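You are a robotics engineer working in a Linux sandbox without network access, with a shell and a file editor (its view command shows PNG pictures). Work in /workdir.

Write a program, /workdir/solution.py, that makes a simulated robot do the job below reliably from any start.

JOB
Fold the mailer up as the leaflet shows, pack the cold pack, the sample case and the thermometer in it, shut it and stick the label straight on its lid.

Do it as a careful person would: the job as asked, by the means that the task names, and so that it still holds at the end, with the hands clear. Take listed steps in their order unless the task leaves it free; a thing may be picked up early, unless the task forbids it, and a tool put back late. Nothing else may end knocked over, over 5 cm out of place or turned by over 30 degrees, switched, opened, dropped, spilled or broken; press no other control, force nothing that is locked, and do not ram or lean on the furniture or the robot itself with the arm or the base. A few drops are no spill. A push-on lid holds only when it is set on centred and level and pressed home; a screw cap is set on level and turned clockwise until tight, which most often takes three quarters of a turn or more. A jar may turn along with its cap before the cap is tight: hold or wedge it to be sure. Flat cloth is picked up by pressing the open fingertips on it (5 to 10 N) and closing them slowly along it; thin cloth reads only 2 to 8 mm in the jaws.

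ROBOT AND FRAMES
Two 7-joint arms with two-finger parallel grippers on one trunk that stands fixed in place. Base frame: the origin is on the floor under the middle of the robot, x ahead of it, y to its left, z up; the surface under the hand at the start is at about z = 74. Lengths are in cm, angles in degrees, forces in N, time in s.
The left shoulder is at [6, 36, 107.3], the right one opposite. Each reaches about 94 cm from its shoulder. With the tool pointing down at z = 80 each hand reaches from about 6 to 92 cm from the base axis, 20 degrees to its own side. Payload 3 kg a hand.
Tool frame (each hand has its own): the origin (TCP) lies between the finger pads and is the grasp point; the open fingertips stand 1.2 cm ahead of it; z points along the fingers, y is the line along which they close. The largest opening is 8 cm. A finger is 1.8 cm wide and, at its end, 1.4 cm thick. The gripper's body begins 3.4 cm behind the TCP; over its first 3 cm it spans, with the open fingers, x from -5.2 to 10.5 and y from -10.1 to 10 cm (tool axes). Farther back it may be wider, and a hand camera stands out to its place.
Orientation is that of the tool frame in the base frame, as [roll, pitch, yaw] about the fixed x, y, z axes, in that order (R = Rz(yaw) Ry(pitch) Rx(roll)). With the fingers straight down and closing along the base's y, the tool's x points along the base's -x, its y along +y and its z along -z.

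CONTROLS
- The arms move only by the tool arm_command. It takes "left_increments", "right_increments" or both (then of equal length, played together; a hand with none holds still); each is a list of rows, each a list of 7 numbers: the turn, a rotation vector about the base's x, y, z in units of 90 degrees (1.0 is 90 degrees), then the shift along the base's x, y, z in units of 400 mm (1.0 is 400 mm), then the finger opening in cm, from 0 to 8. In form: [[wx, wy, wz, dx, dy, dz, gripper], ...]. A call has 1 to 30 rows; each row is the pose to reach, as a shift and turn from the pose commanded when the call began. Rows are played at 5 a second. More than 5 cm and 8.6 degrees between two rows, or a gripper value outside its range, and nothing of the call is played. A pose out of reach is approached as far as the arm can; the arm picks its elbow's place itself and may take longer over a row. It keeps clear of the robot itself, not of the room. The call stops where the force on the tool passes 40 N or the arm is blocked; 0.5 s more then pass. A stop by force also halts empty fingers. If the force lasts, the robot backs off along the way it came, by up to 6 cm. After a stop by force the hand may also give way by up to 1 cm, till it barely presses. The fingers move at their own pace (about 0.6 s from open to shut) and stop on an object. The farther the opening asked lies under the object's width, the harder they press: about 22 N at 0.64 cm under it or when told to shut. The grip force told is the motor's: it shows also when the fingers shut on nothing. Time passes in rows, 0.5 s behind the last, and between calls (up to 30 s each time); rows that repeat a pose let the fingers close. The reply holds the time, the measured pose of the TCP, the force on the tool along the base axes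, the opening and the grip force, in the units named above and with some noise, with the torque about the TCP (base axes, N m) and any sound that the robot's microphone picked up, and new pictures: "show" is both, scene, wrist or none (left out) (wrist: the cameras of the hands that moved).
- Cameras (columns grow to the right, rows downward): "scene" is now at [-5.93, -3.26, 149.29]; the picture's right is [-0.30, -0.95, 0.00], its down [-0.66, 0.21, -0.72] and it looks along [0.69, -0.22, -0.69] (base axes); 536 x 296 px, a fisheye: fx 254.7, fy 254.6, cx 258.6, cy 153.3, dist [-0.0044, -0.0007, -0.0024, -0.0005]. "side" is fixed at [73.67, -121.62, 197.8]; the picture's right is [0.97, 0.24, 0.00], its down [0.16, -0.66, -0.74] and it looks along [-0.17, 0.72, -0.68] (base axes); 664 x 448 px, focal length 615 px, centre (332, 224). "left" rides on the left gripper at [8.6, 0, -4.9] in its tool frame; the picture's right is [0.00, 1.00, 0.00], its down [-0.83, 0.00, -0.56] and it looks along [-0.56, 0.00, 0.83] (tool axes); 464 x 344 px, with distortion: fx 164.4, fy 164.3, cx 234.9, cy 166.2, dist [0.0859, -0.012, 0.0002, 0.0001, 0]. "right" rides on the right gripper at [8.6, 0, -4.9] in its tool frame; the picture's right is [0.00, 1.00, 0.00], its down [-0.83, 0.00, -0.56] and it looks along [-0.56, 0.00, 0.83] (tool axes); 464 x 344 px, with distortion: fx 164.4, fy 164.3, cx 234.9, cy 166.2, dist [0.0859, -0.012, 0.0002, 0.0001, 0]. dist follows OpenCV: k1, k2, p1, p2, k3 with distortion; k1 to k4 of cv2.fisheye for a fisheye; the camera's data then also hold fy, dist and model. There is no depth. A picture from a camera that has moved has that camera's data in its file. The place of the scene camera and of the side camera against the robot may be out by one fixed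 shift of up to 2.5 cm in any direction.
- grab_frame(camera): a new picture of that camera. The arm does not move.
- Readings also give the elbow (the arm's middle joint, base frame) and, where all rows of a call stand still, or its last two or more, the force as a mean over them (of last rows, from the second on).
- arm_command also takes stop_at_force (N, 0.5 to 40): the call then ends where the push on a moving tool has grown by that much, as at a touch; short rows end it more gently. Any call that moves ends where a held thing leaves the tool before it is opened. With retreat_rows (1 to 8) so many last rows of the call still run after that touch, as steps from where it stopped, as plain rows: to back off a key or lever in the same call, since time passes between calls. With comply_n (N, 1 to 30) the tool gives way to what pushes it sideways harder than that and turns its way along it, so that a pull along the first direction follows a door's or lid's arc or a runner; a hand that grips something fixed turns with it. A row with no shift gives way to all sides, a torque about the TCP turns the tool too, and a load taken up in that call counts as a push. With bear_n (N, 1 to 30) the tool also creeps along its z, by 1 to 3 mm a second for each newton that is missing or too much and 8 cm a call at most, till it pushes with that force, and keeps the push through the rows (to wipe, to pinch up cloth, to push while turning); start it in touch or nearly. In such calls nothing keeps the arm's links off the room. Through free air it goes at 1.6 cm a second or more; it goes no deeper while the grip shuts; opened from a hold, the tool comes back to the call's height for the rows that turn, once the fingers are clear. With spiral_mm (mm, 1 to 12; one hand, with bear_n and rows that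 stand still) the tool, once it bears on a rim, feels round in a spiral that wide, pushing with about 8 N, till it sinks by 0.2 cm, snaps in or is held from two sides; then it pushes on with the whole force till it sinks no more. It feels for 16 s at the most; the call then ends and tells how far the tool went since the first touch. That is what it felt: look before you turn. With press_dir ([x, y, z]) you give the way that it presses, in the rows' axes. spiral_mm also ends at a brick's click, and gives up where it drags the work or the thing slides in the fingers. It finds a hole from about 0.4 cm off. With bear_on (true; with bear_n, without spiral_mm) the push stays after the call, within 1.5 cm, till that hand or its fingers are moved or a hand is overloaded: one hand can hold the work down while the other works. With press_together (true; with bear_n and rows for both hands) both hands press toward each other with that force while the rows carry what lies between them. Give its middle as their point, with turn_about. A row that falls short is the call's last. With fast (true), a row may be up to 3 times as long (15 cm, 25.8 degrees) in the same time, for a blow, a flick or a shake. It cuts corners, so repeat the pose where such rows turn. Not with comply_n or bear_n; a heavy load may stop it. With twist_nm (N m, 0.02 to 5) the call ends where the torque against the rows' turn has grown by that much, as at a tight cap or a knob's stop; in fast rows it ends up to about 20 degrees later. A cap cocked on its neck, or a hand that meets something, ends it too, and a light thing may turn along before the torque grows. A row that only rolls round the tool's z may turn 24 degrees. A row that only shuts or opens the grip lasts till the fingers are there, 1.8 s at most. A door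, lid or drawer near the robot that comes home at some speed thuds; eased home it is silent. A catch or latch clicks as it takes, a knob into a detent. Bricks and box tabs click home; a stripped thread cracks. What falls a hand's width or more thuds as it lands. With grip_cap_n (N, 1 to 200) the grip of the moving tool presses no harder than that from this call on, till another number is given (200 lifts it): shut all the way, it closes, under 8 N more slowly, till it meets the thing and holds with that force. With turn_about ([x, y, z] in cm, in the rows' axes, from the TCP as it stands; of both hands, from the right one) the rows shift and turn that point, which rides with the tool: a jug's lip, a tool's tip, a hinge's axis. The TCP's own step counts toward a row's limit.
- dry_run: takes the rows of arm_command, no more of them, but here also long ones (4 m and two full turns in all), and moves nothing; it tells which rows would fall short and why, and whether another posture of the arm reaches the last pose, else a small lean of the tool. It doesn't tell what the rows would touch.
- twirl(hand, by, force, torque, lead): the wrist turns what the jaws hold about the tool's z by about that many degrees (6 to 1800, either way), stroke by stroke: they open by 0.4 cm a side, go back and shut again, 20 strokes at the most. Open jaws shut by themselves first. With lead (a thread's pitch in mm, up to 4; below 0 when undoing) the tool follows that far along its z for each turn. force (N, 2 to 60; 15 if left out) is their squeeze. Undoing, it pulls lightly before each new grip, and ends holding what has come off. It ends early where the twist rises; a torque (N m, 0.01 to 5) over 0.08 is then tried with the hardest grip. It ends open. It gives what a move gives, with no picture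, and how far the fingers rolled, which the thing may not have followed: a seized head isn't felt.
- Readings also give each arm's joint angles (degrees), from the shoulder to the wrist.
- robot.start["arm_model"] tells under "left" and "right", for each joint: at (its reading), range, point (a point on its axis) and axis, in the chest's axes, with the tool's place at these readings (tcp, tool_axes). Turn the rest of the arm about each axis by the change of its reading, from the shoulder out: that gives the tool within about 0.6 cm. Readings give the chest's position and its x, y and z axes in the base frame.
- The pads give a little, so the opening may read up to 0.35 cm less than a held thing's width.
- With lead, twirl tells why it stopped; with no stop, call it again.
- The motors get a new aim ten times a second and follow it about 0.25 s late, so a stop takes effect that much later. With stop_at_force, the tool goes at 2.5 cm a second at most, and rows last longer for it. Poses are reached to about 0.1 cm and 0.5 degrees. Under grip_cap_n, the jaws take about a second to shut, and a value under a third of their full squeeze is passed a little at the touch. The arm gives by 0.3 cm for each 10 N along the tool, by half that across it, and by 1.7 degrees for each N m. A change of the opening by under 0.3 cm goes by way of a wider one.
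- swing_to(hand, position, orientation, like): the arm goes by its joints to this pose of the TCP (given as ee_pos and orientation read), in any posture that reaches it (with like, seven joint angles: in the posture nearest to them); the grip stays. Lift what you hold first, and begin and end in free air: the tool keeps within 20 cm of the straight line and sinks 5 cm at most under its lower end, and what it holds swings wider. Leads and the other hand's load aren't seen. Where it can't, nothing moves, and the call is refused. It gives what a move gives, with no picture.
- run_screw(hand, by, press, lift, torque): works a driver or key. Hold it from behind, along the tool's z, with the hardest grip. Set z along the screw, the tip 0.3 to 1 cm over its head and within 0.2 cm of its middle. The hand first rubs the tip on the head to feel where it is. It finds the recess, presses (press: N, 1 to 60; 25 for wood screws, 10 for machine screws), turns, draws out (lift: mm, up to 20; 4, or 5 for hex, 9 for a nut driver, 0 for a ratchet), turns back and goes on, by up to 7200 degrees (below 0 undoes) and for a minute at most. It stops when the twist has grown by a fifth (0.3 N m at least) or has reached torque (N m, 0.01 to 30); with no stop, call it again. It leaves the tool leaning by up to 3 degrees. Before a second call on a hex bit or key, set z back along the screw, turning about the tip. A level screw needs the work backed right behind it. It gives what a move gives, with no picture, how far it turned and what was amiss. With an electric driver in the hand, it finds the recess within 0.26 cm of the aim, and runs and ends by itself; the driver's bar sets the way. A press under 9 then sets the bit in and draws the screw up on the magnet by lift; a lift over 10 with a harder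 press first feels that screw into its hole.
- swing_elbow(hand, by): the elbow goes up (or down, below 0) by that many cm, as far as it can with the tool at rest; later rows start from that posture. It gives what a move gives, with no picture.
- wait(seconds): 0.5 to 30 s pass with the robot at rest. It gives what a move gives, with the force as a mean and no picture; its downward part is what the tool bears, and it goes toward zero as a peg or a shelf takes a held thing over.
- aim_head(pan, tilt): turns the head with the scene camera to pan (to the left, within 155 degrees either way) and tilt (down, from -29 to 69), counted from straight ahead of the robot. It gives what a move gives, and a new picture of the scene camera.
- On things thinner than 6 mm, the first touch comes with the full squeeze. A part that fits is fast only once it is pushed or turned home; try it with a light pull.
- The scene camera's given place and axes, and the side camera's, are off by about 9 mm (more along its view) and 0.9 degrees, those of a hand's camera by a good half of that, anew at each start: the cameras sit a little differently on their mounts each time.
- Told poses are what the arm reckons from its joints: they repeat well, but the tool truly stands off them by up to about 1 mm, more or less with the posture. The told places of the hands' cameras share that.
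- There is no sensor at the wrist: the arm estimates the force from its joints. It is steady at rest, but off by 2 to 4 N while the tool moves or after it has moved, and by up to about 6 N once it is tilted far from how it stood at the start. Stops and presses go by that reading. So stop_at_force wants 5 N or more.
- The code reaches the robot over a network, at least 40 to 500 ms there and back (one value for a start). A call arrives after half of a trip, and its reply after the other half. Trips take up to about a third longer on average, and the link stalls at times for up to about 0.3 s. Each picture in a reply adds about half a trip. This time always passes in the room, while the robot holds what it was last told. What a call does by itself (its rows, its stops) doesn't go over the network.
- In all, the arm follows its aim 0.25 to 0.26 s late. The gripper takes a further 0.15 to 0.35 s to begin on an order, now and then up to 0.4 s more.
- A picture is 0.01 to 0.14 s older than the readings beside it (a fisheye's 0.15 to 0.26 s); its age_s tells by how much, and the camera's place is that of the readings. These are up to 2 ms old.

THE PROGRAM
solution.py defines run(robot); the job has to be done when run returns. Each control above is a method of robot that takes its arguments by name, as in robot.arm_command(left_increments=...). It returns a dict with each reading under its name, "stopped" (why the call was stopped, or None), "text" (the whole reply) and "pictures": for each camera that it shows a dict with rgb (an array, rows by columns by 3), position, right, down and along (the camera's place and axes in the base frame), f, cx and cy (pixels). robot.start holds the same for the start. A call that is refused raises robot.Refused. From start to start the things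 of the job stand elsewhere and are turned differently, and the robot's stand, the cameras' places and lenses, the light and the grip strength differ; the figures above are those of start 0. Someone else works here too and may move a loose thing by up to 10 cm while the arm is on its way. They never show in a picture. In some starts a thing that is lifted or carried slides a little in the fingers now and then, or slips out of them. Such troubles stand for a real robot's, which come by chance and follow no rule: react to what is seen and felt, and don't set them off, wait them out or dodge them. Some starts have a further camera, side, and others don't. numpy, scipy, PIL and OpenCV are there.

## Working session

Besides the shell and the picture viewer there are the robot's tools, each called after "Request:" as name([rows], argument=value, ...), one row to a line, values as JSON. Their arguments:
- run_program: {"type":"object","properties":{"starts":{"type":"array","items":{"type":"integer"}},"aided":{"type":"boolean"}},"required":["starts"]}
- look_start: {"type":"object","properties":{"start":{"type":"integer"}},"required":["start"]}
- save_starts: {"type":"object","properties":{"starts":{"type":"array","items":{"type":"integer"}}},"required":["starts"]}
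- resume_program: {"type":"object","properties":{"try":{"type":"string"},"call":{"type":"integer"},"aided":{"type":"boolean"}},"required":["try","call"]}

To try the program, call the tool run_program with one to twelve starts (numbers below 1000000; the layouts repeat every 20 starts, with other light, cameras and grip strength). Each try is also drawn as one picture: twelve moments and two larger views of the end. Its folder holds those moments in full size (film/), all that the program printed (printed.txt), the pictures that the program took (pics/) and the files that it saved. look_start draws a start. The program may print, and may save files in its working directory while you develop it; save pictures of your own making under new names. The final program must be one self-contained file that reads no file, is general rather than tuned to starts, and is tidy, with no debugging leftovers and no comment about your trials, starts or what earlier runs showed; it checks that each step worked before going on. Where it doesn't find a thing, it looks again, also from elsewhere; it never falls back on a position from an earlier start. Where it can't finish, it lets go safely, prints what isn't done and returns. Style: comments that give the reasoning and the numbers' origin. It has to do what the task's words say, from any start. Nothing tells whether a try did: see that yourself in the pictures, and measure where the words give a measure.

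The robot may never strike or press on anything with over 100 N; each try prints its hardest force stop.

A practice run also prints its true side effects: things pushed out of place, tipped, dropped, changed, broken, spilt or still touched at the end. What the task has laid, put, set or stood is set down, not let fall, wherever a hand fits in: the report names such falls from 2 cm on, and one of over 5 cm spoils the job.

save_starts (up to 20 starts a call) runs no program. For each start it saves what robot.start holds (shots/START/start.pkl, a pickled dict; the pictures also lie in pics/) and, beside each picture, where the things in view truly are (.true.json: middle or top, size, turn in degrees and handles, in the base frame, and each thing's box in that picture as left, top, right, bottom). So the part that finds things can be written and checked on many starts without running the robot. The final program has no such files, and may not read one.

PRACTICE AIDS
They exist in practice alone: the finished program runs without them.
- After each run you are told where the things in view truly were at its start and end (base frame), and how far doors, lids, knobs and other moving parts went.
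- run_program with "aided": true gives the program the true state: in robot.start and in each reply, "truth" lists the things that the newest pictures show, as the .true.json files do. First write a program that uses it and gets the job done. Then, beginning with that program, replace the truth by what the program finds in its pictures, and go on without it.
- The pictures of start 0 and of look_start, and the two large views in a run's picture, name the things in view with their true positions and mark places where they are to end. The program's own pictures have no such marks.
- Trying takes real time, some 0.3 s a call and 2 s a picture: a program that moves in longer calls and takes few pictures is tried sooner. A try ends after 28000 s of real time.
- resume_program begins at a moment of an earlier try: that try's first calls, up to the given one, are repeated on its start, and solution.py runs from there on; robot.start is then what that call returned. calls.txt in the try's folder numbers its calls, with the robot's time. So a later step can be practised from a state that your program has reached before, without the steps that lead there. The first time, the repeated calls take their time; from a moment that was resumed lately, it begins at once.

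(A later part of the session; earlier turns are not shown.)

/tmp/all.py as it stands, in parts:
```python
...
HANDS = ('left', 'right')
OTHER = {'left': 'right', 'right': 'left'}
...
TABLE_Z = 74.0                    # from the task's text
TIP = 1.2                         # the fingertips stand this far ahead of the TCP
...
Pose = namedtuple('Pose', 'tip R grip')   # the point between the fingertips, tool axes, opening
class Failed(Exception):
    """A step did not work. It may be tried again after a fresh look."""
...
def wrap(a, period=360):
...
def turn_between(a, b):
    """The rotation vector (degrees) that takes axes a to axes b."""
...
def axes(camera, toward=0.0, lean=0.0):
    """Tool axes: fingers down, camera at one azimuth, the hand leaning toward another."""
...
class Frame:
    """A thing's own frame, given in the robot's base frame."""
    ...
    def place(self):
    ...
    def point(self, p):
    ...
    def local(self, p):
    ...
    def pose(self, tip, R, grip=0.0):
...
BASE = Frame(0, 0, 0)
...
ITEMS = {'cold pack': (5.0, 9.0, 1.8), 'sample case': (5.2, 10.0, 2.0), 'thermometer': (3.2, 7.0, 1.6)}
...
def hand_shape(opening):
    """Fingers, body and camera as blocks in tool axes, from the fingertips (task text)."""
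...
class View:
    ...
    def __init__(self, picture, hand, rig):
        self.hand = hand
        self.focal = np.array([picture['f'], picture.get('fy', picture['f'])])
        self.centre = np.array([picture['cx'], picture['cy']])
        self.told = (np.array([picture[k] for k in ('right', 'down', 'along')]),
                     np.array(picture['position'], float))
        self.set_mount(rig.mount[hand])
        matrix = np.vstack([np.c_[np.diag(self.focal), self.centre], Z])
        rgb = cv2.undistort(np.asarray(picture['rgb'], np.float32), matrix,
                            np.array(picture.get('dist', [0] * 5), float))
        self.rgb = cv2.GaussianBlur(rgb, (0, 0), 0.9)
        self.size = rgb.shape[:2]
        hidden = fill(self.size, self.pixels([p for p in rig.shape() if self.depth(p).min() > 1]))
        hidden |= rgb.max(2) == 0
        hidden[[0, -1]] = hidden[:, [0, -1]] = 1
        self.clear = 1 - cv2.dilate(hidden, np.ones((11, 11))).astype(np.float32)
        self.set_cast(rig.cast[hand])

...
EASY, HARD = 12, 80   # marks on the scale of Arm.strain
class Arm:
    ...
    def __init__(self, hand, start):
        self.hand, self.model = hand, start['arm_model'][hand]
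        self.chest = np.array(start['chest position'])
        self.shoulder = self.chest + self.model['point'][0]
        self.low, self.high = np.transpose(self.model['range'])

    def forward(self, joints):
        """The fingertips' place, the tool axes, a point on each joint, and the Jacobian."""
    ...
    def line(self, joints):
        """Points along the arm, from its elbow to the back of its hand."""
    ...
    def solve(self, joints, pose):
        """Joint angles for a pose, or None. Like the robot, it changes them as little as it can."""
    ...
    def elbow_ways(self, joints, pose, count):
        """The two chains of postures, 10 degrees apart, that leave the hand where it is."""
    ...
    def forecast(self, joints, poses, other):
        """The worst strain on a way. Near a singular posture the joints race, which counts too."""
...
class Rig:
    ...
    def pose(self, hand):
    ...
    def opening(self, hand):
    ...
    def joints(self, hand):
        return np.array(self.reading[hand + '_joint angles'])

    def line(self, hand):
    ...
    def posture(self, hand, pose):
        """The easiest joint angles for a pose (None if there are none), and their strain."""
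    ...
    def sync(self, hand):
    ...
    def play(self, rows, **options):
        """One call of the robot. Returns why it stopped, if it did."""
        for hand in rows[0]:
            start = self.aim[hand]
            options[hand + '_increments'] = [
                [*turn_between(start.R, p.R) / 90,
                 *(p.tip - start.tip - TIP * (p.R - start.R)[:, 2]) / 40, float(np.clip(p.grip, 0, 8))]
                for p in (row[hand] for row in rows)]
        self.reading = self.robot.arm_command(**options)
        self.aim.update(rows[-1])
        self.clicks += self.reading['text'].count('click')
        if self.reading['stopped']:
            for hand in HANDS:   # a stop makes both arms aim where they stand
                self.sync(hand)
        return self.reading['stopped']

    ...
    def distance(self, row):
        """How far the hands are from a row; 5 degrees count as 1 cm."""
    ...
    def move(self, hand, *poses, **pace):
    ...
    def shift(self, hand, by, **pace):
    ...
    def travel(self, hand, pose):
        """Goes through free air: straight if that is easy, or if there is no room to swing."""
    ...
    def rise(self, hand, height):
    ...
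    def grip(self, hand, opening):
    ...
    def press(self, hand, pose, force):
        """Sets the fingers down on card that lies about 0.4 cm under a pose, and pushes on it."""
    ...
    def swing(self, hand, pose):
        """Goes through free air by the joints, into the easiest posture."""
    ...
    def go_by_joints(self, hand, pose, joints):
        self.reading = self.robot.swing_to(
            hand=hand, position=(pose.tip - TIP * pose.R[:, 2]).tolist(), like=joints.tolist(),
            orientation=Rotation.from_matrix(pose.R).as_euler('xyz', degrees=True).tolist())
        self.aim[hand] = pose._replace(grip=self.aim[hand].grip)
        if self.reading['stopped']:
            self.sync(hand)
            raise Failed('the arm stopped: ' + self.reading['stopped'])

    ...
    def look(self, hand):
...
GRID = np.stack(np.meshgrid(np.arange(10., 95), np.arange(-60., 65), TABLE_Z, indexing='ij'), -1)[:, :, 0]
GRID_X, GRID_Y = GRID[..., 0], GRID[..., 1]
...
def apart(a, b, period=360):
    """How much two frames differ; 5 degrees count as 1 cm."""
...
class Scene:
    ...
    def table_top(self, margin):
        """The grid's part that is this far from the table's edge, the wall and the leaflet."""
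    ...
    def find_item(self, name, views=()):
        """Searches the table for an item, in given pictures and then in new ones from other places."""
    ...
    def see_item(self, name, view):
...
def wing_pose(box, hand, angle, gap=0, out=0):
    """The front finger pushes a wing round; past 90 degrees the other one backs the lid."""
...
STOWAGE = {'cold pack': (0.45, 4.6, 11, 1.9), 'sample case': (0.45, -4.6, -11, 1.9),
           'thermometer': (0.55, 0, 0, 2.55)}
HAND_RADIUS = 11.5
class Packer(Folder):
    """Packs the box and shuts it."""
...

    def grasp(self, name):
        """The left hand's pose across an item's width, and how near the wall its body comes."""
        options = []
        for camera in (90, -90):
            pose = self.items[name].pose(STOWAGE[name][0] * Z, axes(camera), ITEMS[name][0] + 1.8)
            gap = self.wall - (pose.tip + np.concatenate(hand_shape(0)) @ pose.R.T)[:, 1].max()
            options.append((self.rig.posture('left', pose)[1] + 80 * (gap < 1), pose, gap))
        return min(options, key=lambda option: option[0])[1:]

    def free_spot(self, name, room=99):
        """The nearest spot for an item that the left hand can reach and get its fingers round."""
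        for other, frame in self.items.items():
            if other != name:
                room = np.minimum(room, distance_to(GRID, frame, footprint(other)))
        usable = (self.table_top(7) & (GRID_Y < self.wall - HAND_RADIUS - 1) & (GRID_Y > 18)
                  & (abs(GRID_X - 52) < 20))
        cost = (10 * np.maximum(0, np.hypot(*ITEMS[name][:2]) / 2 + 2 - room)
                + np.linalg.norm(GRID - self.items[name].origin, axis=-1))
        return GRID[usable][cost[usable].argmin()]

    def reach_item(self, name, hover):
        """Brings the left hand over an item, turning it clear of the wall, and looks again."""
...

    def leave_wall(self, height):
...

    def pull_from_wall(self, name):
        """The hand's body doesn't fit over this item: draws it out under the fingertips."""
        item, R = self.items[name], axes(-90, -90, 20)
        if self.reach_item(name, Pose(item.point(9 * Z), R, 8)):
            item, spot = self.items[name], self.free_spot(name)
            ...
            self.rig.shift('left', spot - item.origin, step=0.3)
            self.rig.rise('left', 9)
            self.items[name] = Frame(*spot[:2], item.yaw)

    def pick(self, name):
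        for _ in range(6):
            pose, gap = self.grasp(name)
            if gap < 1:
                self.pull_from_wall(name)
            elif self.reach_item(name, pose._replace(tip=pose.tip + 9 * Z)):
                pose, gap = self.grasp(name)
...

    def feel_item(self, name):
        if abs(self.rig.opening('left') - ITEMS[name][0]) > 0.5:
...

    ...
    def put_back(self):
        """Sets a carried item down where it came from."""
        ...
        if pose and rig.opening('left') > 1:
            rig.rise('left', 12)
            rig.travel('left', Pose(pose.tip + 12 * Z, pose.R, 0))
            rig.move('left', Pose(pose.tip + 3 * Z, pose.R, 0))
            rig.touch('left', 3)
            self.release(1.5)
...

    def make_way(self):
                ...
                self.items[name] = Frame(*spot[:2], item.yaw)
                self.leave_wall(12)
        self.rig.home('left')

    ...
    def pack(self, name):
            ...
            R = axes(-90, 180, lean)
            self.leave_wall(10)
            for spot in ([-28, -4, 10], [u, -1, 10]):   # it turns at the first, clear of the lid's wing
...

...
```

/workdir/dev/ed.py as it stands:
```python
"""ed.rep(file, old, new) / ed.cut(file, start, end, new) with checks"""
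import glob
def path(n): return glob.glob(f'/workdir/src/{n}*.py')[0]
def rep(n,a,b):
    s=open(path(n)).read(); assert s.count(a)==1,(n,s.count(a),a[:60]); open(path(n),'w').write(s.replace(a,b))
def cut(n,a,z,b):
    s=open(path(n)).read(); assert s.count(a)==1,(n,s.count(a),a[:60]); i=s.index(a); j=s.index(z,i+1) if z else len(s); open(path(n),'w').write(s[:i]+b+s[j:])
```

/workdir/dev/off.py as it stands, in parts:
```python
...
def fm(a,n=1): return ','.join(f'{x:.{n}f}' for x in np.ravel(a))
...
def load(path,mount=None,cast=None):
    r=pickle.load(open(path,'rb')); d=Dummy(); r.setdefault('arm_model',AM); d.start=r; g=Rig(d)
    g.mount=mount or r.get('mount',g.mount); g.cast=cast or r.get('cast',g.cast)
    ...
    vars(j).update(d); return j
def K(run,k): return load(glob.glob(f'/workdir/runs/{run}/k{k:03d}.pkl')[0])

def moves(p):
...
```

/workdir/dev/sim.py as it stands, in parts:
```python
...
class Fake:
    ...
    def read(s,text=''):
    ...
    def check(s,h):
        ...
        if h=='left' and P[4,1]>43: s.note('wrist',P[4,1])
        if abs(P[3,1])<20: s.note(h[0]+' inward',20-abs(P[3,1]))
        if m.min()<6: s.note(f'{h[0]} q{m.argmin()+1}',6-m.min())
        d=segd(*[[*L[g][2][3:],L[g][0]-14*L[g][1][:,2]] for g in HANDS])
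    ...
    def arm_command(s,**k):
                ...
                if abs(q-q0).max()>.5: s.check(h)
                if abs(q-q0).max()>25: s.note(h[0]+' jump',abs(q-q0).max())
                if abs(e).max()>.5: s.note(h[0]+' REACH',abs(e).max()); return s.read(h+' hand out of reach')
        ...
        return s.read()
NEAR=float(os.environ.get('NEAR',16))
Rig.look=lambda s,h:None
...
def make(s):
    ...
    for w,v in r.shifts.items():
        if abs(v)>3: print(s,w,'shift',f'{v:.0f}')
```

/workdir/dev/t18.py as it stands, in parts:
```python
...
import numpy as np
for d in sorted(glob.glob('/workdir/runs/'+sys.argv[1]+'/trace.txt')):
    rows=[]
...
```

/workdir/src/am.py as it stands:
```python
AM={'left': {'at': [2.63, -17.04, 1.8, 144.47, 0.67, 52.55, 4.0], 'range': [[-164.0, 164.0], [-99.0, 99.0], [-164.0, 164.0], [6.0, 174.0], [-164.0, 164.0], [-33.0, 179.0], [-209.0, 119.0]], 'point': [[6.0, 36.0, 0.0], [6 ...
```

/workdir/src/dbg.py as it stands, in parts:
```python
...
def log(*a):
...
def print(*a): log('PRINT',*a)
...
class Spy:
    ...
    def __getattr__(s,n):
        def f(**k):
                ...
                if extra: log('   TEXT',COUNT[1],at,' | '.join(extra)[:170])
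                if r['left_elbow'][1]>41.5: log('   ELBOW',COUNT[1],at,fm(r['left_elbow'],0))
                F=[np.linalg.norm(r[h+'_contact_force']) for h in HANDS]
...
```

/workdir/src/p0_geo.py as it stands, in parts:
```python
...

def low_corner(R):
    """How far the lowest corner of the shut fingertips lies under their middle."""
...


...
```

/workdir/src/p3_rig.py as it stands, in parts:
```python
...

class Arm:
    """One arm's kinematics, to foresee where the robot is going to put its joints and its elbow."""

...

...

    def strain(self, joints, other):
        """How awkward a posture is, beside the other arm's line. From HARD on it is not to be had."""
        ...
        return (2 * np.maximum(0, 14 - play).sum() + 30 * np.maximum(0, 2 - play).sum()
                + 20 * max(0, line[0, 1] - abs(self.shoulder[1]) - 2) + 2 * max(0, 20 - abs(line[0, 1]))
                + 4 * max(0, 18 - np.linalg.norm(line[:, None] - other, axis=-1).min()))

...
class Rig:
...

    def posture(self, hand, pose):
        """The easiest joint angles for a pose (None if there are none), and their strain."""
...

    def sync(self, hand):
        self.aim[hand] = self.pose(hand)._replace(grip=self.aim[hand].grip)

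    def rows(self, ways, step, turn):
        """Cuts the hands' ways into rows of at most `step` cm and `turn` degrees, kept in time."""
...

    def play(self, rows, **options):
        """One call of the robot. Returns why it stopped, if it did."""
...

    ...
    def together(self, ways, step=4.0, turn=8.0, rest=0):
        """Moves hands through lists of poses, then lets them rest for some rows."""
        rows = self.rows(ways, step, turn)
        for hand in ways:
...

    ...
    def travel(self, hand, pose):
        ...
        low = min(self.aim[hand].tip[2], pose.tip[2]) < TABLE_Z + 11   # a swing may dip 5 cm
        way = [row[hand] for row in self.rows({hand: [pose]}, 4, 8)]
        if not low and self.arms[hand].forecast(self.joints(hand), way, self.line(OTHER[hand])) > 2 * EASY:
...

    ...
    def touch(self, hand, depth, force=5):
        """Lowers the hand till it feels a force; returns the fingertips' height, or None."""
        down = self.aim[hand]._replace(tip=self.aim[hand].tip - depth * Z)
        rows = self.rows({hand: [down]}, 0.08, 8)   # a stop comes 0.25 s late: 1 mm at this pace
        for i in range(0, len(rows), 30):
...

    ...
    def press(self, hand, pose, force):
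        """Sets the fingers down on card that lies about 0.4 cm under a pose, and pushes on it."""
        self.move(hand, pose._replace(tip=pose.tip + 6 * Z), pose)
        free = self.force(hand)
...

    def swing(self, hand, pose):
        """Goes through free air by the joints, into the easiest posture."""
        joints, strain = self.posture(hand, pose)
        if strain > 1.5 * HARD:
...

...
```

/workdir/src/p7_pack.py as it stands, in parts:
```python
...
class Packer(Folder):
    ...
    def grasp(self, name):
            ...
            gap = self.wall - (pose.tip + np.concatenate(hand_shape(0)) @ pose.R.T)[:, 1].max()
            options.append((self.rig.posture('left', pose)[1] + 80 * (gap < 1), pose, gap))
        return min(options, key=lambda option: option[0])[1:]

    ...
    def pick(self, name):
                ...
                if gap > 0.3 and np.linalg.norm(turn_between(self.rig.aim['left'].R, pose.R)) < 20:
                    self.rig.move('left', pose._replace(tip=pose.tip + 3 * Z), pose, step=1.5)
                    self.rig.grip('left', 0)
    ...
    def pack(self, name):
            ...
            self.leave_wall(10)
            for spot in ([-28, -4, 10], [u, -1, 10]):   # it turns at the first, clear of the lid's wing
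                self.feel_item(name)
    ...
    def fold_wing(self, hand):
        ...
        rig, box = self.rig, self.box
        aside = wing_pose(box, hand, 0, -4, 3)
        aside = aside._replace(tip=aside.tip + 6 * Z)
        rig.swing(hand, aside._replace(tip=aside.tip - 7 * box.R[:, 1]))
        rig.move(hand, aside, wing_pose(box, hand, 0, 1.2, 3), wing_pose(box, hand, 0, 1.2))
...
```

```bash
cd /workdir/dev; cat > e.py <<'EOF'
from ed import *
rep('p7',"""        usable = (self.table_top(7) & (GRID_Y < self.wall - HAND_RADIUS - 1) & (GRID_Y > 18)
                  & (abs(GRID_X - 52) < 20))
""","""        reach = np.linalg.norm((GRID - self.rig.arms['left'].shoulder)[..., :2], axis=-1)
        usable = (self.table_top(7) & (GRID_Y < self.wall - HAND_RADIUS - 1) & (GRID_Y > 18)
                  & (reach > 28) & (reach < 68))
""")
cut('p7',"    def reach_item(self","    def pull_from_wall",'''    def gate(self, pose, height):
        """The nearest pose at a height where the left hand can turn, off the wall and its shoulder."""
        return pose._replace(tip=BASE.point([max(pose.tip[0], 44), min(pose.tip[1], self.wall - 17), height]))

    def reach_item(self, name, hover):
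        """Brings the left hand over an item and looks again; tells whether it still lies there."""
        rig, item = self.rig, self.items[name]
        if rig.distance({'left': hover}) > 12:
            self.leave_table(16)
            rig.swing('left', self.gate(hover, 16))
        rig.move('left', hover._replace(grip=8), rest=2)
        self.see_item(name, rig.look('left'))
        return apart(item, self.items[name], 180) < 3

    def leave_table(self, height):
        if self.rig.aim['left'].tip[2] < TABLE_Z + height:
            self.rig.rise('left', 4)
            self.rig.move('left', self.gate(self.rig.aim['left'], height), step=2.5)

''')
rep('p7',"""        item, R = self.items[name], axes(-90, -90, 20)
        if self.reach_item(name, Pose(item.point(9 * Z), R, 8)):""","""        item, R = self.items[name], axes(-90, -60, 23)
        if self.reach_item(name, Pose(item.point(8 * Z), R, 8)):""")
rep('p7',"self.rig.rise('left', 9)\n            self.items","self.rig.rise('left', 6)\n            self.items")
rep('p7',"pose._replace(tip=pose.tip + 9 * Z)):","pose._replace(tip=pose.tip + 6 * Z)):")
rep('p7',"""            rig.rise('left', 12)
            rig.travel('left', Pose(pose.tip + 12 * Z, pose.R, 0))
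            rig.move('left', Pose(pose.tip + 3 * Z, pose.R, 0))
""","""            above = Pose(pose.tip + 3 * Z, pose.R, 0)
            if rig.distance({'left': above}) > 6:
                self.leave_table(12)
                rig.travel('left', self.gate(above, 12))
            rig.move('left', above)
""")
rep('p7',"self.leave_wall(12)","self.leave_table(12)")
rep('p7',"self.leave_wall(10)","self.leave_table(10)")
EOF
python3 e.py; sed -i "s/if abs(P\[3,1\])<20: s.note(h\[0\]+' inward',20-abs(P\[3,1\]))/if abs(P[3,1])<12: s.note(h[0]+' inward',-abs(P[3,1]))/; s/get('NEAR',16)/get('NEAR',13)/; s/if m.min()<6: s.note(f'{h\[0\]} q{m.argmin()+1}',6-m.min())/if m.min()<3: s.note(f'{h[0]} q{m.argmin()+1}',-m.min())/; s/max()>25: s.note/max()>35: s.note/; s/if abs(v)>3: print/if os.environ.get('SH'): print/" sim.py; cat > simall.sh <<'EOF'
#!/bin/bash
cd /workdir/dev; (python3 sim.py $(seq 0 9) > /tmp/a.txt 2>&1 & python3 sim.py $(seq 10 19) > /tmp/b.txt 2>&1; wait); cat /tmp/a.txt /tmp/b.txt | grep -v '^#' > /tmp/s.txt
grep -E "FAIL|Error" /tmp/s.txt | cut -c1-200
grep -v FAIL /tmp/s.txt | awk '{k=""; for(i=2;i<NF;i++) k=k" "$i; v[k]=v[k]" "$1"="$NF} END{for(k in v) print k":"v[k]}' | sort | cut -c1-220
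EOF
chmod +x simall.sh; time ./simall.sh
```

```text
5 FAIL pack the sample case the arm cannot go that way pack:1528 pick:1456 reach_item:1432 move:597 together:566 set_elbow:558
7 FAIL pack the thermometer the arm cannot go that way pack:1528 pick:1456 reach_item:1432 move:597 together:566 set_elbow:558
10 FAIL pack the thermometer the arm cannot go that way pack:1534 approach:1081 travel:608 move:597 together:566 set_elbow:558
11 FAIL raise the left flap the arm cannot go that way raise_left_flap:1346 scoop_flap:1295 move:597 together:566 set_elbow:558
14 FAIL pack the sample case the arm cannot go that way pack:1534 approach:1081 travel:608 move:597 together:566 set_elbow:558
15 FAIL pack the sample case the arm cannot go that way pack:1534 approach:1081 travel:608 move:597 together:566 set_elbow:558
16 FAIL make room for the blank the arm cannot go that way make_way:1495 pick:1459 move:597 together:566 set_elbow:558
18 FAIL pack the thermometer the arm cannot go that way pack:1528 pick:1459 move:597 together:566 set_elbow:558
 bend_right_ears:1351 fold_ears:1272 r jump: 5=36.3 19=36.3
 bend_right_ears:1351 tilt_front:1132 l q6: 5=1.5 19=1.5
 fold_back_wall:1234 take_front:1118 l inward: 0=9.6
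 fold_back_wall:1235 carry:1144 l inward: 0=11.7 3=9.4
 fold_back_wall:1239 approach:1081 r q4: 5=2.2 10=2.1
 fold_back_wall:1239 take_front:1100 r q4: 5=2.1 7=2.5 10=2.0
 fold_back_wall:1239 take_front:1112 r jump: 11=35.4
 fold_back_wall:1239 take_front:1118 r inward: 10=10.0 11=8.8
 fold_right_ears:1369 fold_ears:1274 near: 0=12.5
 fold_right_ears:1369 fold_ears:1274 r inward: 1=10.8 5=8.3 12=11.3 19=8.3
 fold_right_ears:1369 fold_ears:1277 near: 0=12.5
 fold_right_ears:1369 fold_ears:1277 r inward: 1=10.9 5=8.4 12=11.4 19=8.4
 lay_label:1695 peel_label:1651 r q4: 0=2.8
 lift_front_wall:1178 r q4: 7=2.1 8=2.0
 lift_front_wall:1179 approach:1081 r q4: 7=2.1 8=2.5
 lock_left_side:1355 carry:1144 l q6: 5=2.4 19=2.4
 make_way:1495 pick:1459 l q4: 8=2.5
 make_way:1495 reach_item:1432 l q4: 8=2.4 13=2.4 16=1.8
 pack:1528 pull_from_wall:1446 l inward: 7=7.8
 pack:1528 pull_from_wall:1446 l q4: 7=2.8
 pack:1528 reach_item:1432 l inward: 7=6.6
 pack:1528 reach_item:1432 l q4: 18=2.0
 pack:1536 l inward: 8=10.3
 pack:1537 l inward: 8=10.0
 pack:1539 l inward: 8=11.1
real	2m40.231s
user	4m44.217s
sys	0m0.207s
```

```bash
cd /workdir/dev; cat > e.py <<'EOF'
from ed import *
cut('p3',"    def posture(self","    def sync(self",'''    def posture(self, hand, pose, *then):
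        """The easiest joint angles for a pose and a way on from there (or None), and their strain."""
        arm, other = self.arms[hand], self.line(OTHER[hand])
        way = [row[hand] for row in cut_up({hand: [pose, *then]})]
        best = None, np.inf
        for joints in sorted(arm.postures(pose), key=twist):
            if twist(joints) + arm.strain(joints, other) < min(best[1], 2 * HARD):
                strain = twist(joints) + arm.forecast(joints, [pose] + way, other)
                best = min(best, (joints, strain), key=lambda option: option[1])
        return best

''')
rep('p3',"    def strain(self, joints, other):",'''    def postures(self, pose):
        """Joint angles for a pose, all round the elbow's circle; some are past the joints' ends."""
        middle = (self.low + self.high) / 2
        for forearm, wrist in ((0, 55), (150, -10)):   # close to the shoulder, the wrist has to flip over
            joints = self.solve(np.array([20, 10, 0, 125, forearm, wrist, -45.]), pose)
            if joints is not None:
                for chain in self.elbow_ways(joints, pose, 25):
                    yield from wrap(np.array(chain) - middle) + middle

    def strain(self, joints, other):''')
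rep('p3',"class Arm:",'''def twist(joints):
    """A mild preference for an upright elbow and an unrolled forearm."""
    return 0.2 * abs(joints[2]) + 0.05 * abs(joints[4])


def cut_up(ways, step=4.0, turn=8.0):
    """Cuts the hands' ways into rows of at most `step` cm and `turn` degrees, kept in time."""
    count = max(map(len, ways.values()))
    ways = {hand: way + way[-1:] * (count - len(way)) for hand, way in ways.items()}
    rows = []
    for i in range(count - 1):
        legs = {h: (way[i], way[i + 1], turn_between(way[i].R, way[i + 1].R)) for h, way in ways.items()}
        parts = int(np.ceil(max(max(np.linalg.norm(b.tip - a.tip) / step, np.linalg.norm(w) / turn, 1)
                                for a, b, w in legs.values())))
        for k in np.arange(1, parts + 1) / parts:
            rows.append({h: Pose(a.tip + k * (b.tip - a.tip),
                                 Rotation.from_rotvec(k * w, degrees=True).as_matrix() @ a.R, b.grip)
                         for h, (a, b, w) in legs.items()})
    return rows


class Arm:''')
cut('p3',"    def rows(self","    def play(self","")
rep('p3',"rows = self.rows(ways, step, turn)","rows = cut_up({hand: [self.aim[hand], *way] for hand, way in ways.items()}, step, turn)")
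rep('p3',"self.rows({hand: [pose]}, 4, 8)","cut_up({hand: [self.aim[hand], pose]})")
rep('p3',"self.rows({hand: [down]}, 0.08, 8)","cut_up({hand: [self.aim[hand], down]}, 0.08)")
rep('p3','''    def swing(self, hand, pose):
        """Goes through free air by the joints, into the easiest posture."""
        joints, strain = self.posture(hand, pose)''','''    def swing(self, hand, pose, *then):
        """Goes through free air by the joints, into the easiest posture for what is to follow."""
        joints, strain = self.posture(hand, pose, *then)''')
rep('p3',"2 * max(0, 20 - abs(line[0, 1]))","0.4 * max(0, 20 - abs(line[0, 1])) ** 2")
rep('p7',"options.append((self.rig.posture('left', pose)[1] + 80 * (gap < 1), pose, gap))","""strain = self.rig.posture('left', self.gate(pose, 16), raised(pose, 6), pose)[1]
            options.append((strain + 80 * (gap < 1), pose, gap))""")
rep('p7',"pose._replace(tip=pose.tip + 6 * Z)):","raised(pose, 6)):")
rep('p7',"pose._replace(tip=pose.tip + 3 * Z), pose","raised(pose, 3), pose")
rep('p7',"rig.swing('left', self.gate(hover, 16))","rig.swing('left', self.gate(hover, 16), hover, raised(hover, -6))")
rep('p7',"rig.travel('left', self.gate(above, 12))","rig.swing('left', self.gate(above, 12), above)")
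rep('p7',"max(pose.tip[0], 44)","max(pose.tip[0], 38)")
rep('p7',"self.leave_table(10)","self.leave_table(12)")
rep('p7',"[-28, -4, 10]","[-28, -4, 12]")
rep('p3',"pose._replace(tip=pose.tip + 6 * Z), pose)","raised(pose, 6), pose)")
rep('p3',"self.aim[hand]._replace(tip=self.aim[hand].tip - depth * Z)","raised(self.aim[hand], -depth)")
rep('p7',"""        aside = wing_pose(box, hand, 0, -4, 3)
        aside = aside._replace(tip=aside.tip + 6 * Z)
""","""        aside = raised(wing_pose(box, hand, 0, -4, 3), 6)
""")
rep('p0',"def low_corner(R):",'''def raised(pose, by):
    return pose._replace(tip=pose.tip + by * Z)


def low_corner(R):''')
EOF
python3 e.py; time ./simall.sh
```

```text
7 FAIL pack the thermometer a pose is out of reach pack:1547 pick:1475 reach_item:1450 swing:671
11 FAIL pack the thermometer a pose is out of reach pack:1547 pick:1475 reach_item:1450 swing:671
16 FAIL pack the sample case a pose is out of reach pack:1547 pick:1475 reach_item:1450 swing:671
 bend_right_ears:1369 fold_ears:1290 r jump: 5=36.3 19=36.3
 bend_right_ears:1369 tilt_front:1150 l q6: 5=1.5 19=1.5
 fold_back_wall:1252 take_front:1136 l inward: 0=11.9
 fold_back_wall:1253 carry:1162 l inward: 0=11.2 3=10.5
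 fold_back_wall:1254 let_go:1145 l inward: 0=11.2 3=11.3
 fold_back_wall:1254 let_go:1147 l q6: 3=2.2
 fold_back_wall:1257 approach:1099 r q4: 5=2.2 10=2.1
 fold_back_wall:1257 take_front:1118 r q4: 5=2.1 7=2.5 10=2.0
 fold_back_wall:1257 take_front:1130 r jump: 11=35.4
 fold_right_ears:1387 fold_ears:1292 near: 0=12.5 12=12.7
 fold_right_ears:1387 fold_ears:1295 near: 0=12.5 12=12.7
 lay_label:1713 peel_label:1669 r q4: 0=2.8 14=2.3 15=2.3
 lay_label:1713 peel_label:1670 r q4: 0=2.9 14=2.6 15=3.0
 lift_front_wall:1196 r q4: 7=2.1 8=2.0
 lift_front_wall:1197 approach:1099 r q4: 7=2.1 8=2.0
 lock_left_side:1373 carry:1162 l q6: 5=2.4 19=2.4
 make_way:1514 pick:1478 l inward: 16=11.9
 make_way:1514 pick:1479 l inward: 16=12.0
 make_way:1514 reach_item:1451 l q4: 13=2.1 16=1.8
 make_way:1517 l q4: 3=2.1
 make_way:1522 leave_table:1458 l q4: 3=2.0
 pack:1547 pick:1478 l q4: 18=2.7
 pack:1547 pull_from_wall:1465 l inward: 7=11.8
 pack:1547 pull_from_wall:1465 l q4: 7=1.4
 pack:1547 reach_item:1450 l inward: 7=9.0
 pack:1547 reach_item:1451 l inward: 7=9.1
 pack:1547 reach_item:1451 l q4: 7=1.9 18=2.1
real	2m28.682s
user	4m47.434s
sys	0m0.140s
```

```bash
cd /workdir/dev; cat > e.py <<'EOF'
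from ed import *
cut('p7',"    def grasp(self","    def free_spot",'''    def easiest(self, poses):
        """The easiest of some poses for the left hand, and its strain; nearness to the wall adds to it."""
        def strain(pose):
            gap = self.wall - (pose.tip + np.concatenate(hand_shape(0)) @ pose.R.T)[:, 1].max()
            way = self.gate(pose, 16), raised(pose, 6), pose
            return HARD * max(0, 1.5 - gap) + self.rig.posture('left', *way)[1]
        return min(((pose, strain(pose)) for pose in poses), key=lambda option: option[1])

    def grasp(self, name):
        return self.easiest(self.items[name].pose(STOWAGE[name][0] * Z, axes(camera), ITEMS[name][0] + 1.8)
                            for camera in (90, -90))

''')
cut('p7',"    def pull_from_wall","    def feel_item",'''    def draw_out(self, name):
        """The hand can't stand upright over this item: draws it out under its leaning fingertips."""
        item, spot = self.items[name], self.free_spot(name)
        pose, _ = self.easiest(Pose(item.point((ITEMS[name][2] + 0.8) * Z), axes(side, side + 15, 25), 0)
                               for side in (-90, -70, -45, -20))
        if self.reach_item(name, raised(pose, 6)):
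            self.rig.press('left', pose._replace(tip=pose.tip + self.items[name].origin - item.origin), 4)
            self.rig.shift('left', spot - self.items[name].origin, step=0.3)
            self.rig.rise('left', 6)
            self.items[name] = Frame(*spot[:2], item.yaw)

    def pick(self, name):
        for _ in range(6):
            pose, strain = self.grasp(name)
            if strain > HARD / 2:
                self.draw_out(name)
            elif self.reach_item(name, raised(pose, 6)):
                pose, strain = self.easiest([min(self.grasps(name), key=lambda p: self.rig.distance({'left': p}))])
                if strain < HARD:
                    self.rig.move('left', raised(pose, 3), pose, step=1.5)
                    self.rig.grip('left', 0)
                    self.picked_at = pose
                    return self.feel_item(name)
        raise Failed(f'the hand does not get at the {name}')

''')
rep('p7','''    def grasp(self, name):
        return self.easiest(self.items[name].pose(STOWAGE[name][0] * Z, axes(camera), ITEMS[name][0] + 1.8)
                            for camera in (90, -90))
''','''    def grasps(self, name):
        return [self.items[name].pose(STOWAGE[name][0] * Z, axes(camera), ITEMS[name][0] + 1.8)
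                for camera in (90, -90)]
''')
rep('p7',"self.grasp(name)","self.easiest(self.grasps(name))")
rep('p7',"(reach > 28)","(reach > 35)")
EOF
python3 e.py; cat > v.py <<'EOF'
from sim import *
for s in range(20):
    r,j=make(s); out=[]
    for n in ITEMS:
        p,st=j.easiest(j.grasps(n))
        if st>20:
            item=j.items[n]; q,s2=j.easiest(Pose(item.point((ITEMS[n][2] + 0.8) * Z), axes(side, side + 15, 25), 0) for side in (-90, -70, -45, -20))
            out.append(f'{n[0]} {fm(item.place(),0)} s{st:.0f} drag az{np.degrees(np.arctan2(q.R[1,0],q.R[0,0])):.0f} s{s2:.0f} >{fm(j.free_spot(n)[:2],0)}')
        else: out.append(f'{n[0]} {fm(j.items[n].place(),0)}')
    print(s,' | '.join(out))
EOF
python3 v.py; cat ../src/x.py
```

```text
0 c 60,40,-135 | s 46,45,-59 s257 drag az-91 s16 >46,40 | t 54,23,170
1 c 60,34,33 | s 40,28,-10 | t 44,44,95 s178 drag az-91 s16 >44,40
2 c 57,34,95 | s 69,26,-29 | t 68,41,145
3 c 58,27,-149 | s 40,41,-103 | t 39,21,-99
4 c 61,26,-154 | s 43,44,91 s213 drag az-91 s16 >43,40 | t 42,27,145
5 c 48,36,-144 | s 34,32,-101 s40 drag az-21 s1 >40,27 | t 58,29,-161
6 c 64,28,-93 | s 44,35,-151 | t 54,38,-82
7 c 56,30,17 | s 29,49,-103 s703 drag az-91 s162 >41,40 | t 27,38,59 s316 drag az-21 s29 >41,38
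8 c 34,32,127 s37 drag az-21 s1 >41,30 | s 51,38,-67 | t 44,47,-26 s354 drag az-91 s16 >41,40
9 c 74,22,-68 | s 62,32,-71 | t 43,40,-149
10 c 55,37,100 | s 38,40,101 s22 drag az-21 s11 >41,40 | t 56,26,-95
11 c 44,33,166 | s 35,39,-167 s40 drag az-21 s9 >38,21 | t 26,40,-44 s376 drag az-21 s99 >39,23
12 c 48,34,38 | s 39,44,85 s255 drag az-71 s18 >40,27 | t 50,47,38 s443 drag az-91 s17 >55,40
13 c 42,36,172 | s 30,25,161 s42 drag az-21 s6 >38,21 | t 53,39,-133
14 c 53,35,-168 | s 60,22,-105 | t 62,43,110 s167 drag az-91 s8 >62,40
15 c 60,37,39 | s 65,24,-110 | t 42,34,-122
16 c 47,39,95 | s 30,34,149 s153 drag az-21 s14 >40,27 | t 28,22,90 s54 drag az-46 s8 >37,19
17 c 68,25,178 | s 54,25,3 | t 58,44,-56 s228 drag az-91 s10 >58,40
18 c 38,47,113 s514 drag az-91 s26 >43,40 | s 56,30,134 | t 37,34,62 s24 drag az-21 s1 >41,33
19 c 71,38,-28 | s 60,30,37 | t 45,44,-53 s167 drag az-91 s16 >45,40
def pk(s,h):
    peek(f'f{fm(s.force("left"),0)} {fm(s.force("right"),0)} z{s.pose("left").tip[2]:.2f}',('left','side'),'zz'); log(NEW.get('label',{}).get('centre'),NEW.get('label',{}).get('yaw'))
_t=Rig.touch
def touch(s,hand,*a,**k):
    r=_t(s,hand,*a,**k); pk(s,hand); return r
Rig.touch=touch
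_m=Rig.move
def move(s,hand,*a,**k):
    _m(s,hand,*a,**k)
    if any(f.name in('leave_label','draw_back') for f in traceback.extract_stack()): pk(s,hand)
Rig.move=move
```

```bash
cd /workdir/dev; cat > v.py <<'EOF'
from sim import *
body=np.concatenate(hand_shape(0)[:3])
for s,n in ((7,'sample case'),(7,'thermometer'),(11,'thermometer')):
    r,j=make(s); item=j.items[n]; spot=j.free_spot(n); res=[]
    v=np.clip(item.local(spot)[1],*np.multiply([-1,1],ITEMS[n][1]/2-2))
    for side in (-110,-90,-70,-45,-20,0):
      for off in (0,20,35):
        for lean in (20,30):
            R=axes(side,side+off,lean); lowest=(body@R.T)[:,2].min()+low_corner(R)
            p=Pose(item.point([0,v,ITEMS[n][2]+.8]),R,0)
            res.append((round(j.easiest([p])[1]),side,off,lean,round(float(lowest),1)))
    print(s,n,v,sorted(res)[:9])
EOF
python3 v.py
```

```text
7 sample case 3.0 [(34, -90, 35, 30, 1.0), (39, -90, 35, 20, 2.3), (54, -90, 20, 20, 2.9), (60, -90, 20, 30, 1.0), (86, -110, 35, 30, 1.0), (86, -90, 0, 20, 2.9), (115, -90, 0, 30, 0.8), (142, -110, 20, 30, 1.0), (145, -70, 0, 30, 0.8)]
7 thermometer -1.5 [(12, 0, 0, 30, 0.8), (14, 0, 20, 30, 1.0), (15, -20, 0, 30, 0.8), (21, -45, 0, 30, 0.8), (24, -20, 20, 30, 1.0), (35, -70, 35, 30, 1.0), (37, -45, 35, 30, 1.0), (41, -45, 35, 20, 2.3), (43, -70, 20, 30, 1.0)]
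11 thermometer -1.5 [(38, 0, 0, 30, 0.8), (43, -45, 35, 30, 1.0), (48, 0, 20, 30, 1.0), (50, -20, 20, 30, 1.0), (63, -45, 20, 30, 1.0), (77, -20, 0, 30, 0.8), (99, -70, 35, 30, 1.0), (108, -110, 0, 30, 0.8), (110, -110, 0, 20, 2.9)]
```

```bash
cd /workdir/dev; cat > e.py <<'EOF'
from ed import *
cut('p7',"        item, spot = self.items[name], self.free_spot(name)\n        pose, _","    def pick(self",'''        item, spot, (_, length, height) = self.items[name], self.free_spot(name), ITEMS[name]
        leading_end = np.clip(item.local(spot)[1], 2 - length / 2, length / 2 - 2)
        pose, _ = self.easiest(Pose(item.point([0, leading_end, height + low_corner(R) + 0.4]), R, 0)
                               for R in (axes(-90, -55, 30), axes(-45, -25, 30), axes(0, 0, 30)))
        if self.reach_item(name, raised(pose, 6)):
            self.rig.press('left', pose._replace(tip=pose.tip + self.items[name].origin - item.origin), 4)
            self.rig.shift('left', spot - self.items[name].origin, step=0.3)
            self.rig.rise('left', 7)
            self.items[name] = Frame(*spot[:2], item.yaw)

''')
EOF
python3 e.py && cat > ../src/x.py <<'EOF'
def tryout(j,n):
    j.find_item(n); j.pick(n); j.leave_table(12); log('  lifted',n,j.rig.opening('left')); j.put_back(); j.leave_table(16)
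def _steps(j): return [('survey',j.survey),('way',j.make_way)]+[(n,tryout,j,n) for n in ITEMS]
_d=Packer.draw_out
def d(s,n): log('  draw_out',n,fm(s.items[n].place(),0)); _d(s,n); log('   to',fm(s.items[n].place(),0))
Packer.draw_out=d
EOF
X=1 T=2 ./mk.py; cat > mv.py <<'EOF'
"""mv.py run-glob: where real joints left the forecast"""
from off import *
for d in sorted(glob.glob('/workdir/runs/'+sys.argv[1])):
    M=moves(os.path.basename(d)); A={h:Arm(h,{'arm_model':AM,'chest position':M[0][2]['chest position']}) for h in HANDS}; tr=open(d+'/trace.txt').read().split('\n'); ns=0
    for i in range(1,len(M)):
        n,k,r=M[i]; p=M[i-1][2]; at=tr[i].split(' l:')[0]
        for h in HANDS:
            q0,q1=np.array(p[h+'_joint angles']),np.array(r[h+'_joint angles']); o=A[OTHER[h]].line(np.array(r[OTHER[h]+'_joint angles']))
            if n=='swing_to' and k['hand']==h:
                q=np.array(k['like']); ns+=np.linalg.norm(np.subtract(k['position'],p[h+'_ee_pos']))<1
            elif n=='arm_command' and h+'_increments' in k and not r['stopped']:
                q=q0; t0,R0=A[h].forward(q)[:2]
                for row in k[h+'_increments']:
                    R=Rotation.from_rotvec(np.array(row[:3])*90,degrees=True).as_matrix()@R0; q=A[h].solve(q,Pose(t0-TIP*R0[:,2]+40*np.array(row[3:6])+TIP*R[:,2],R,0))
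                    if q is None: q=q0; break
            else: continue
            if abs(q-q1).max()>float(os.environ.get('D',12)): print(d[-7:],at,n[:5],h[0],fm(q,0),'got',fm(q1,0),'elbow',fm(A[h].line(q)[0],0),fm(r[h+'_elbow'],0),'near',f'{np.linalg.norm(A[h].line(q)[:,None]-o,axis=-1).min():.0f}')
    print(d[-7:],'in-place swings',ns,'max left elbow',max(m[2]['left_elbow'][1] for m in M))
EOF
```

```text
(no output)
```

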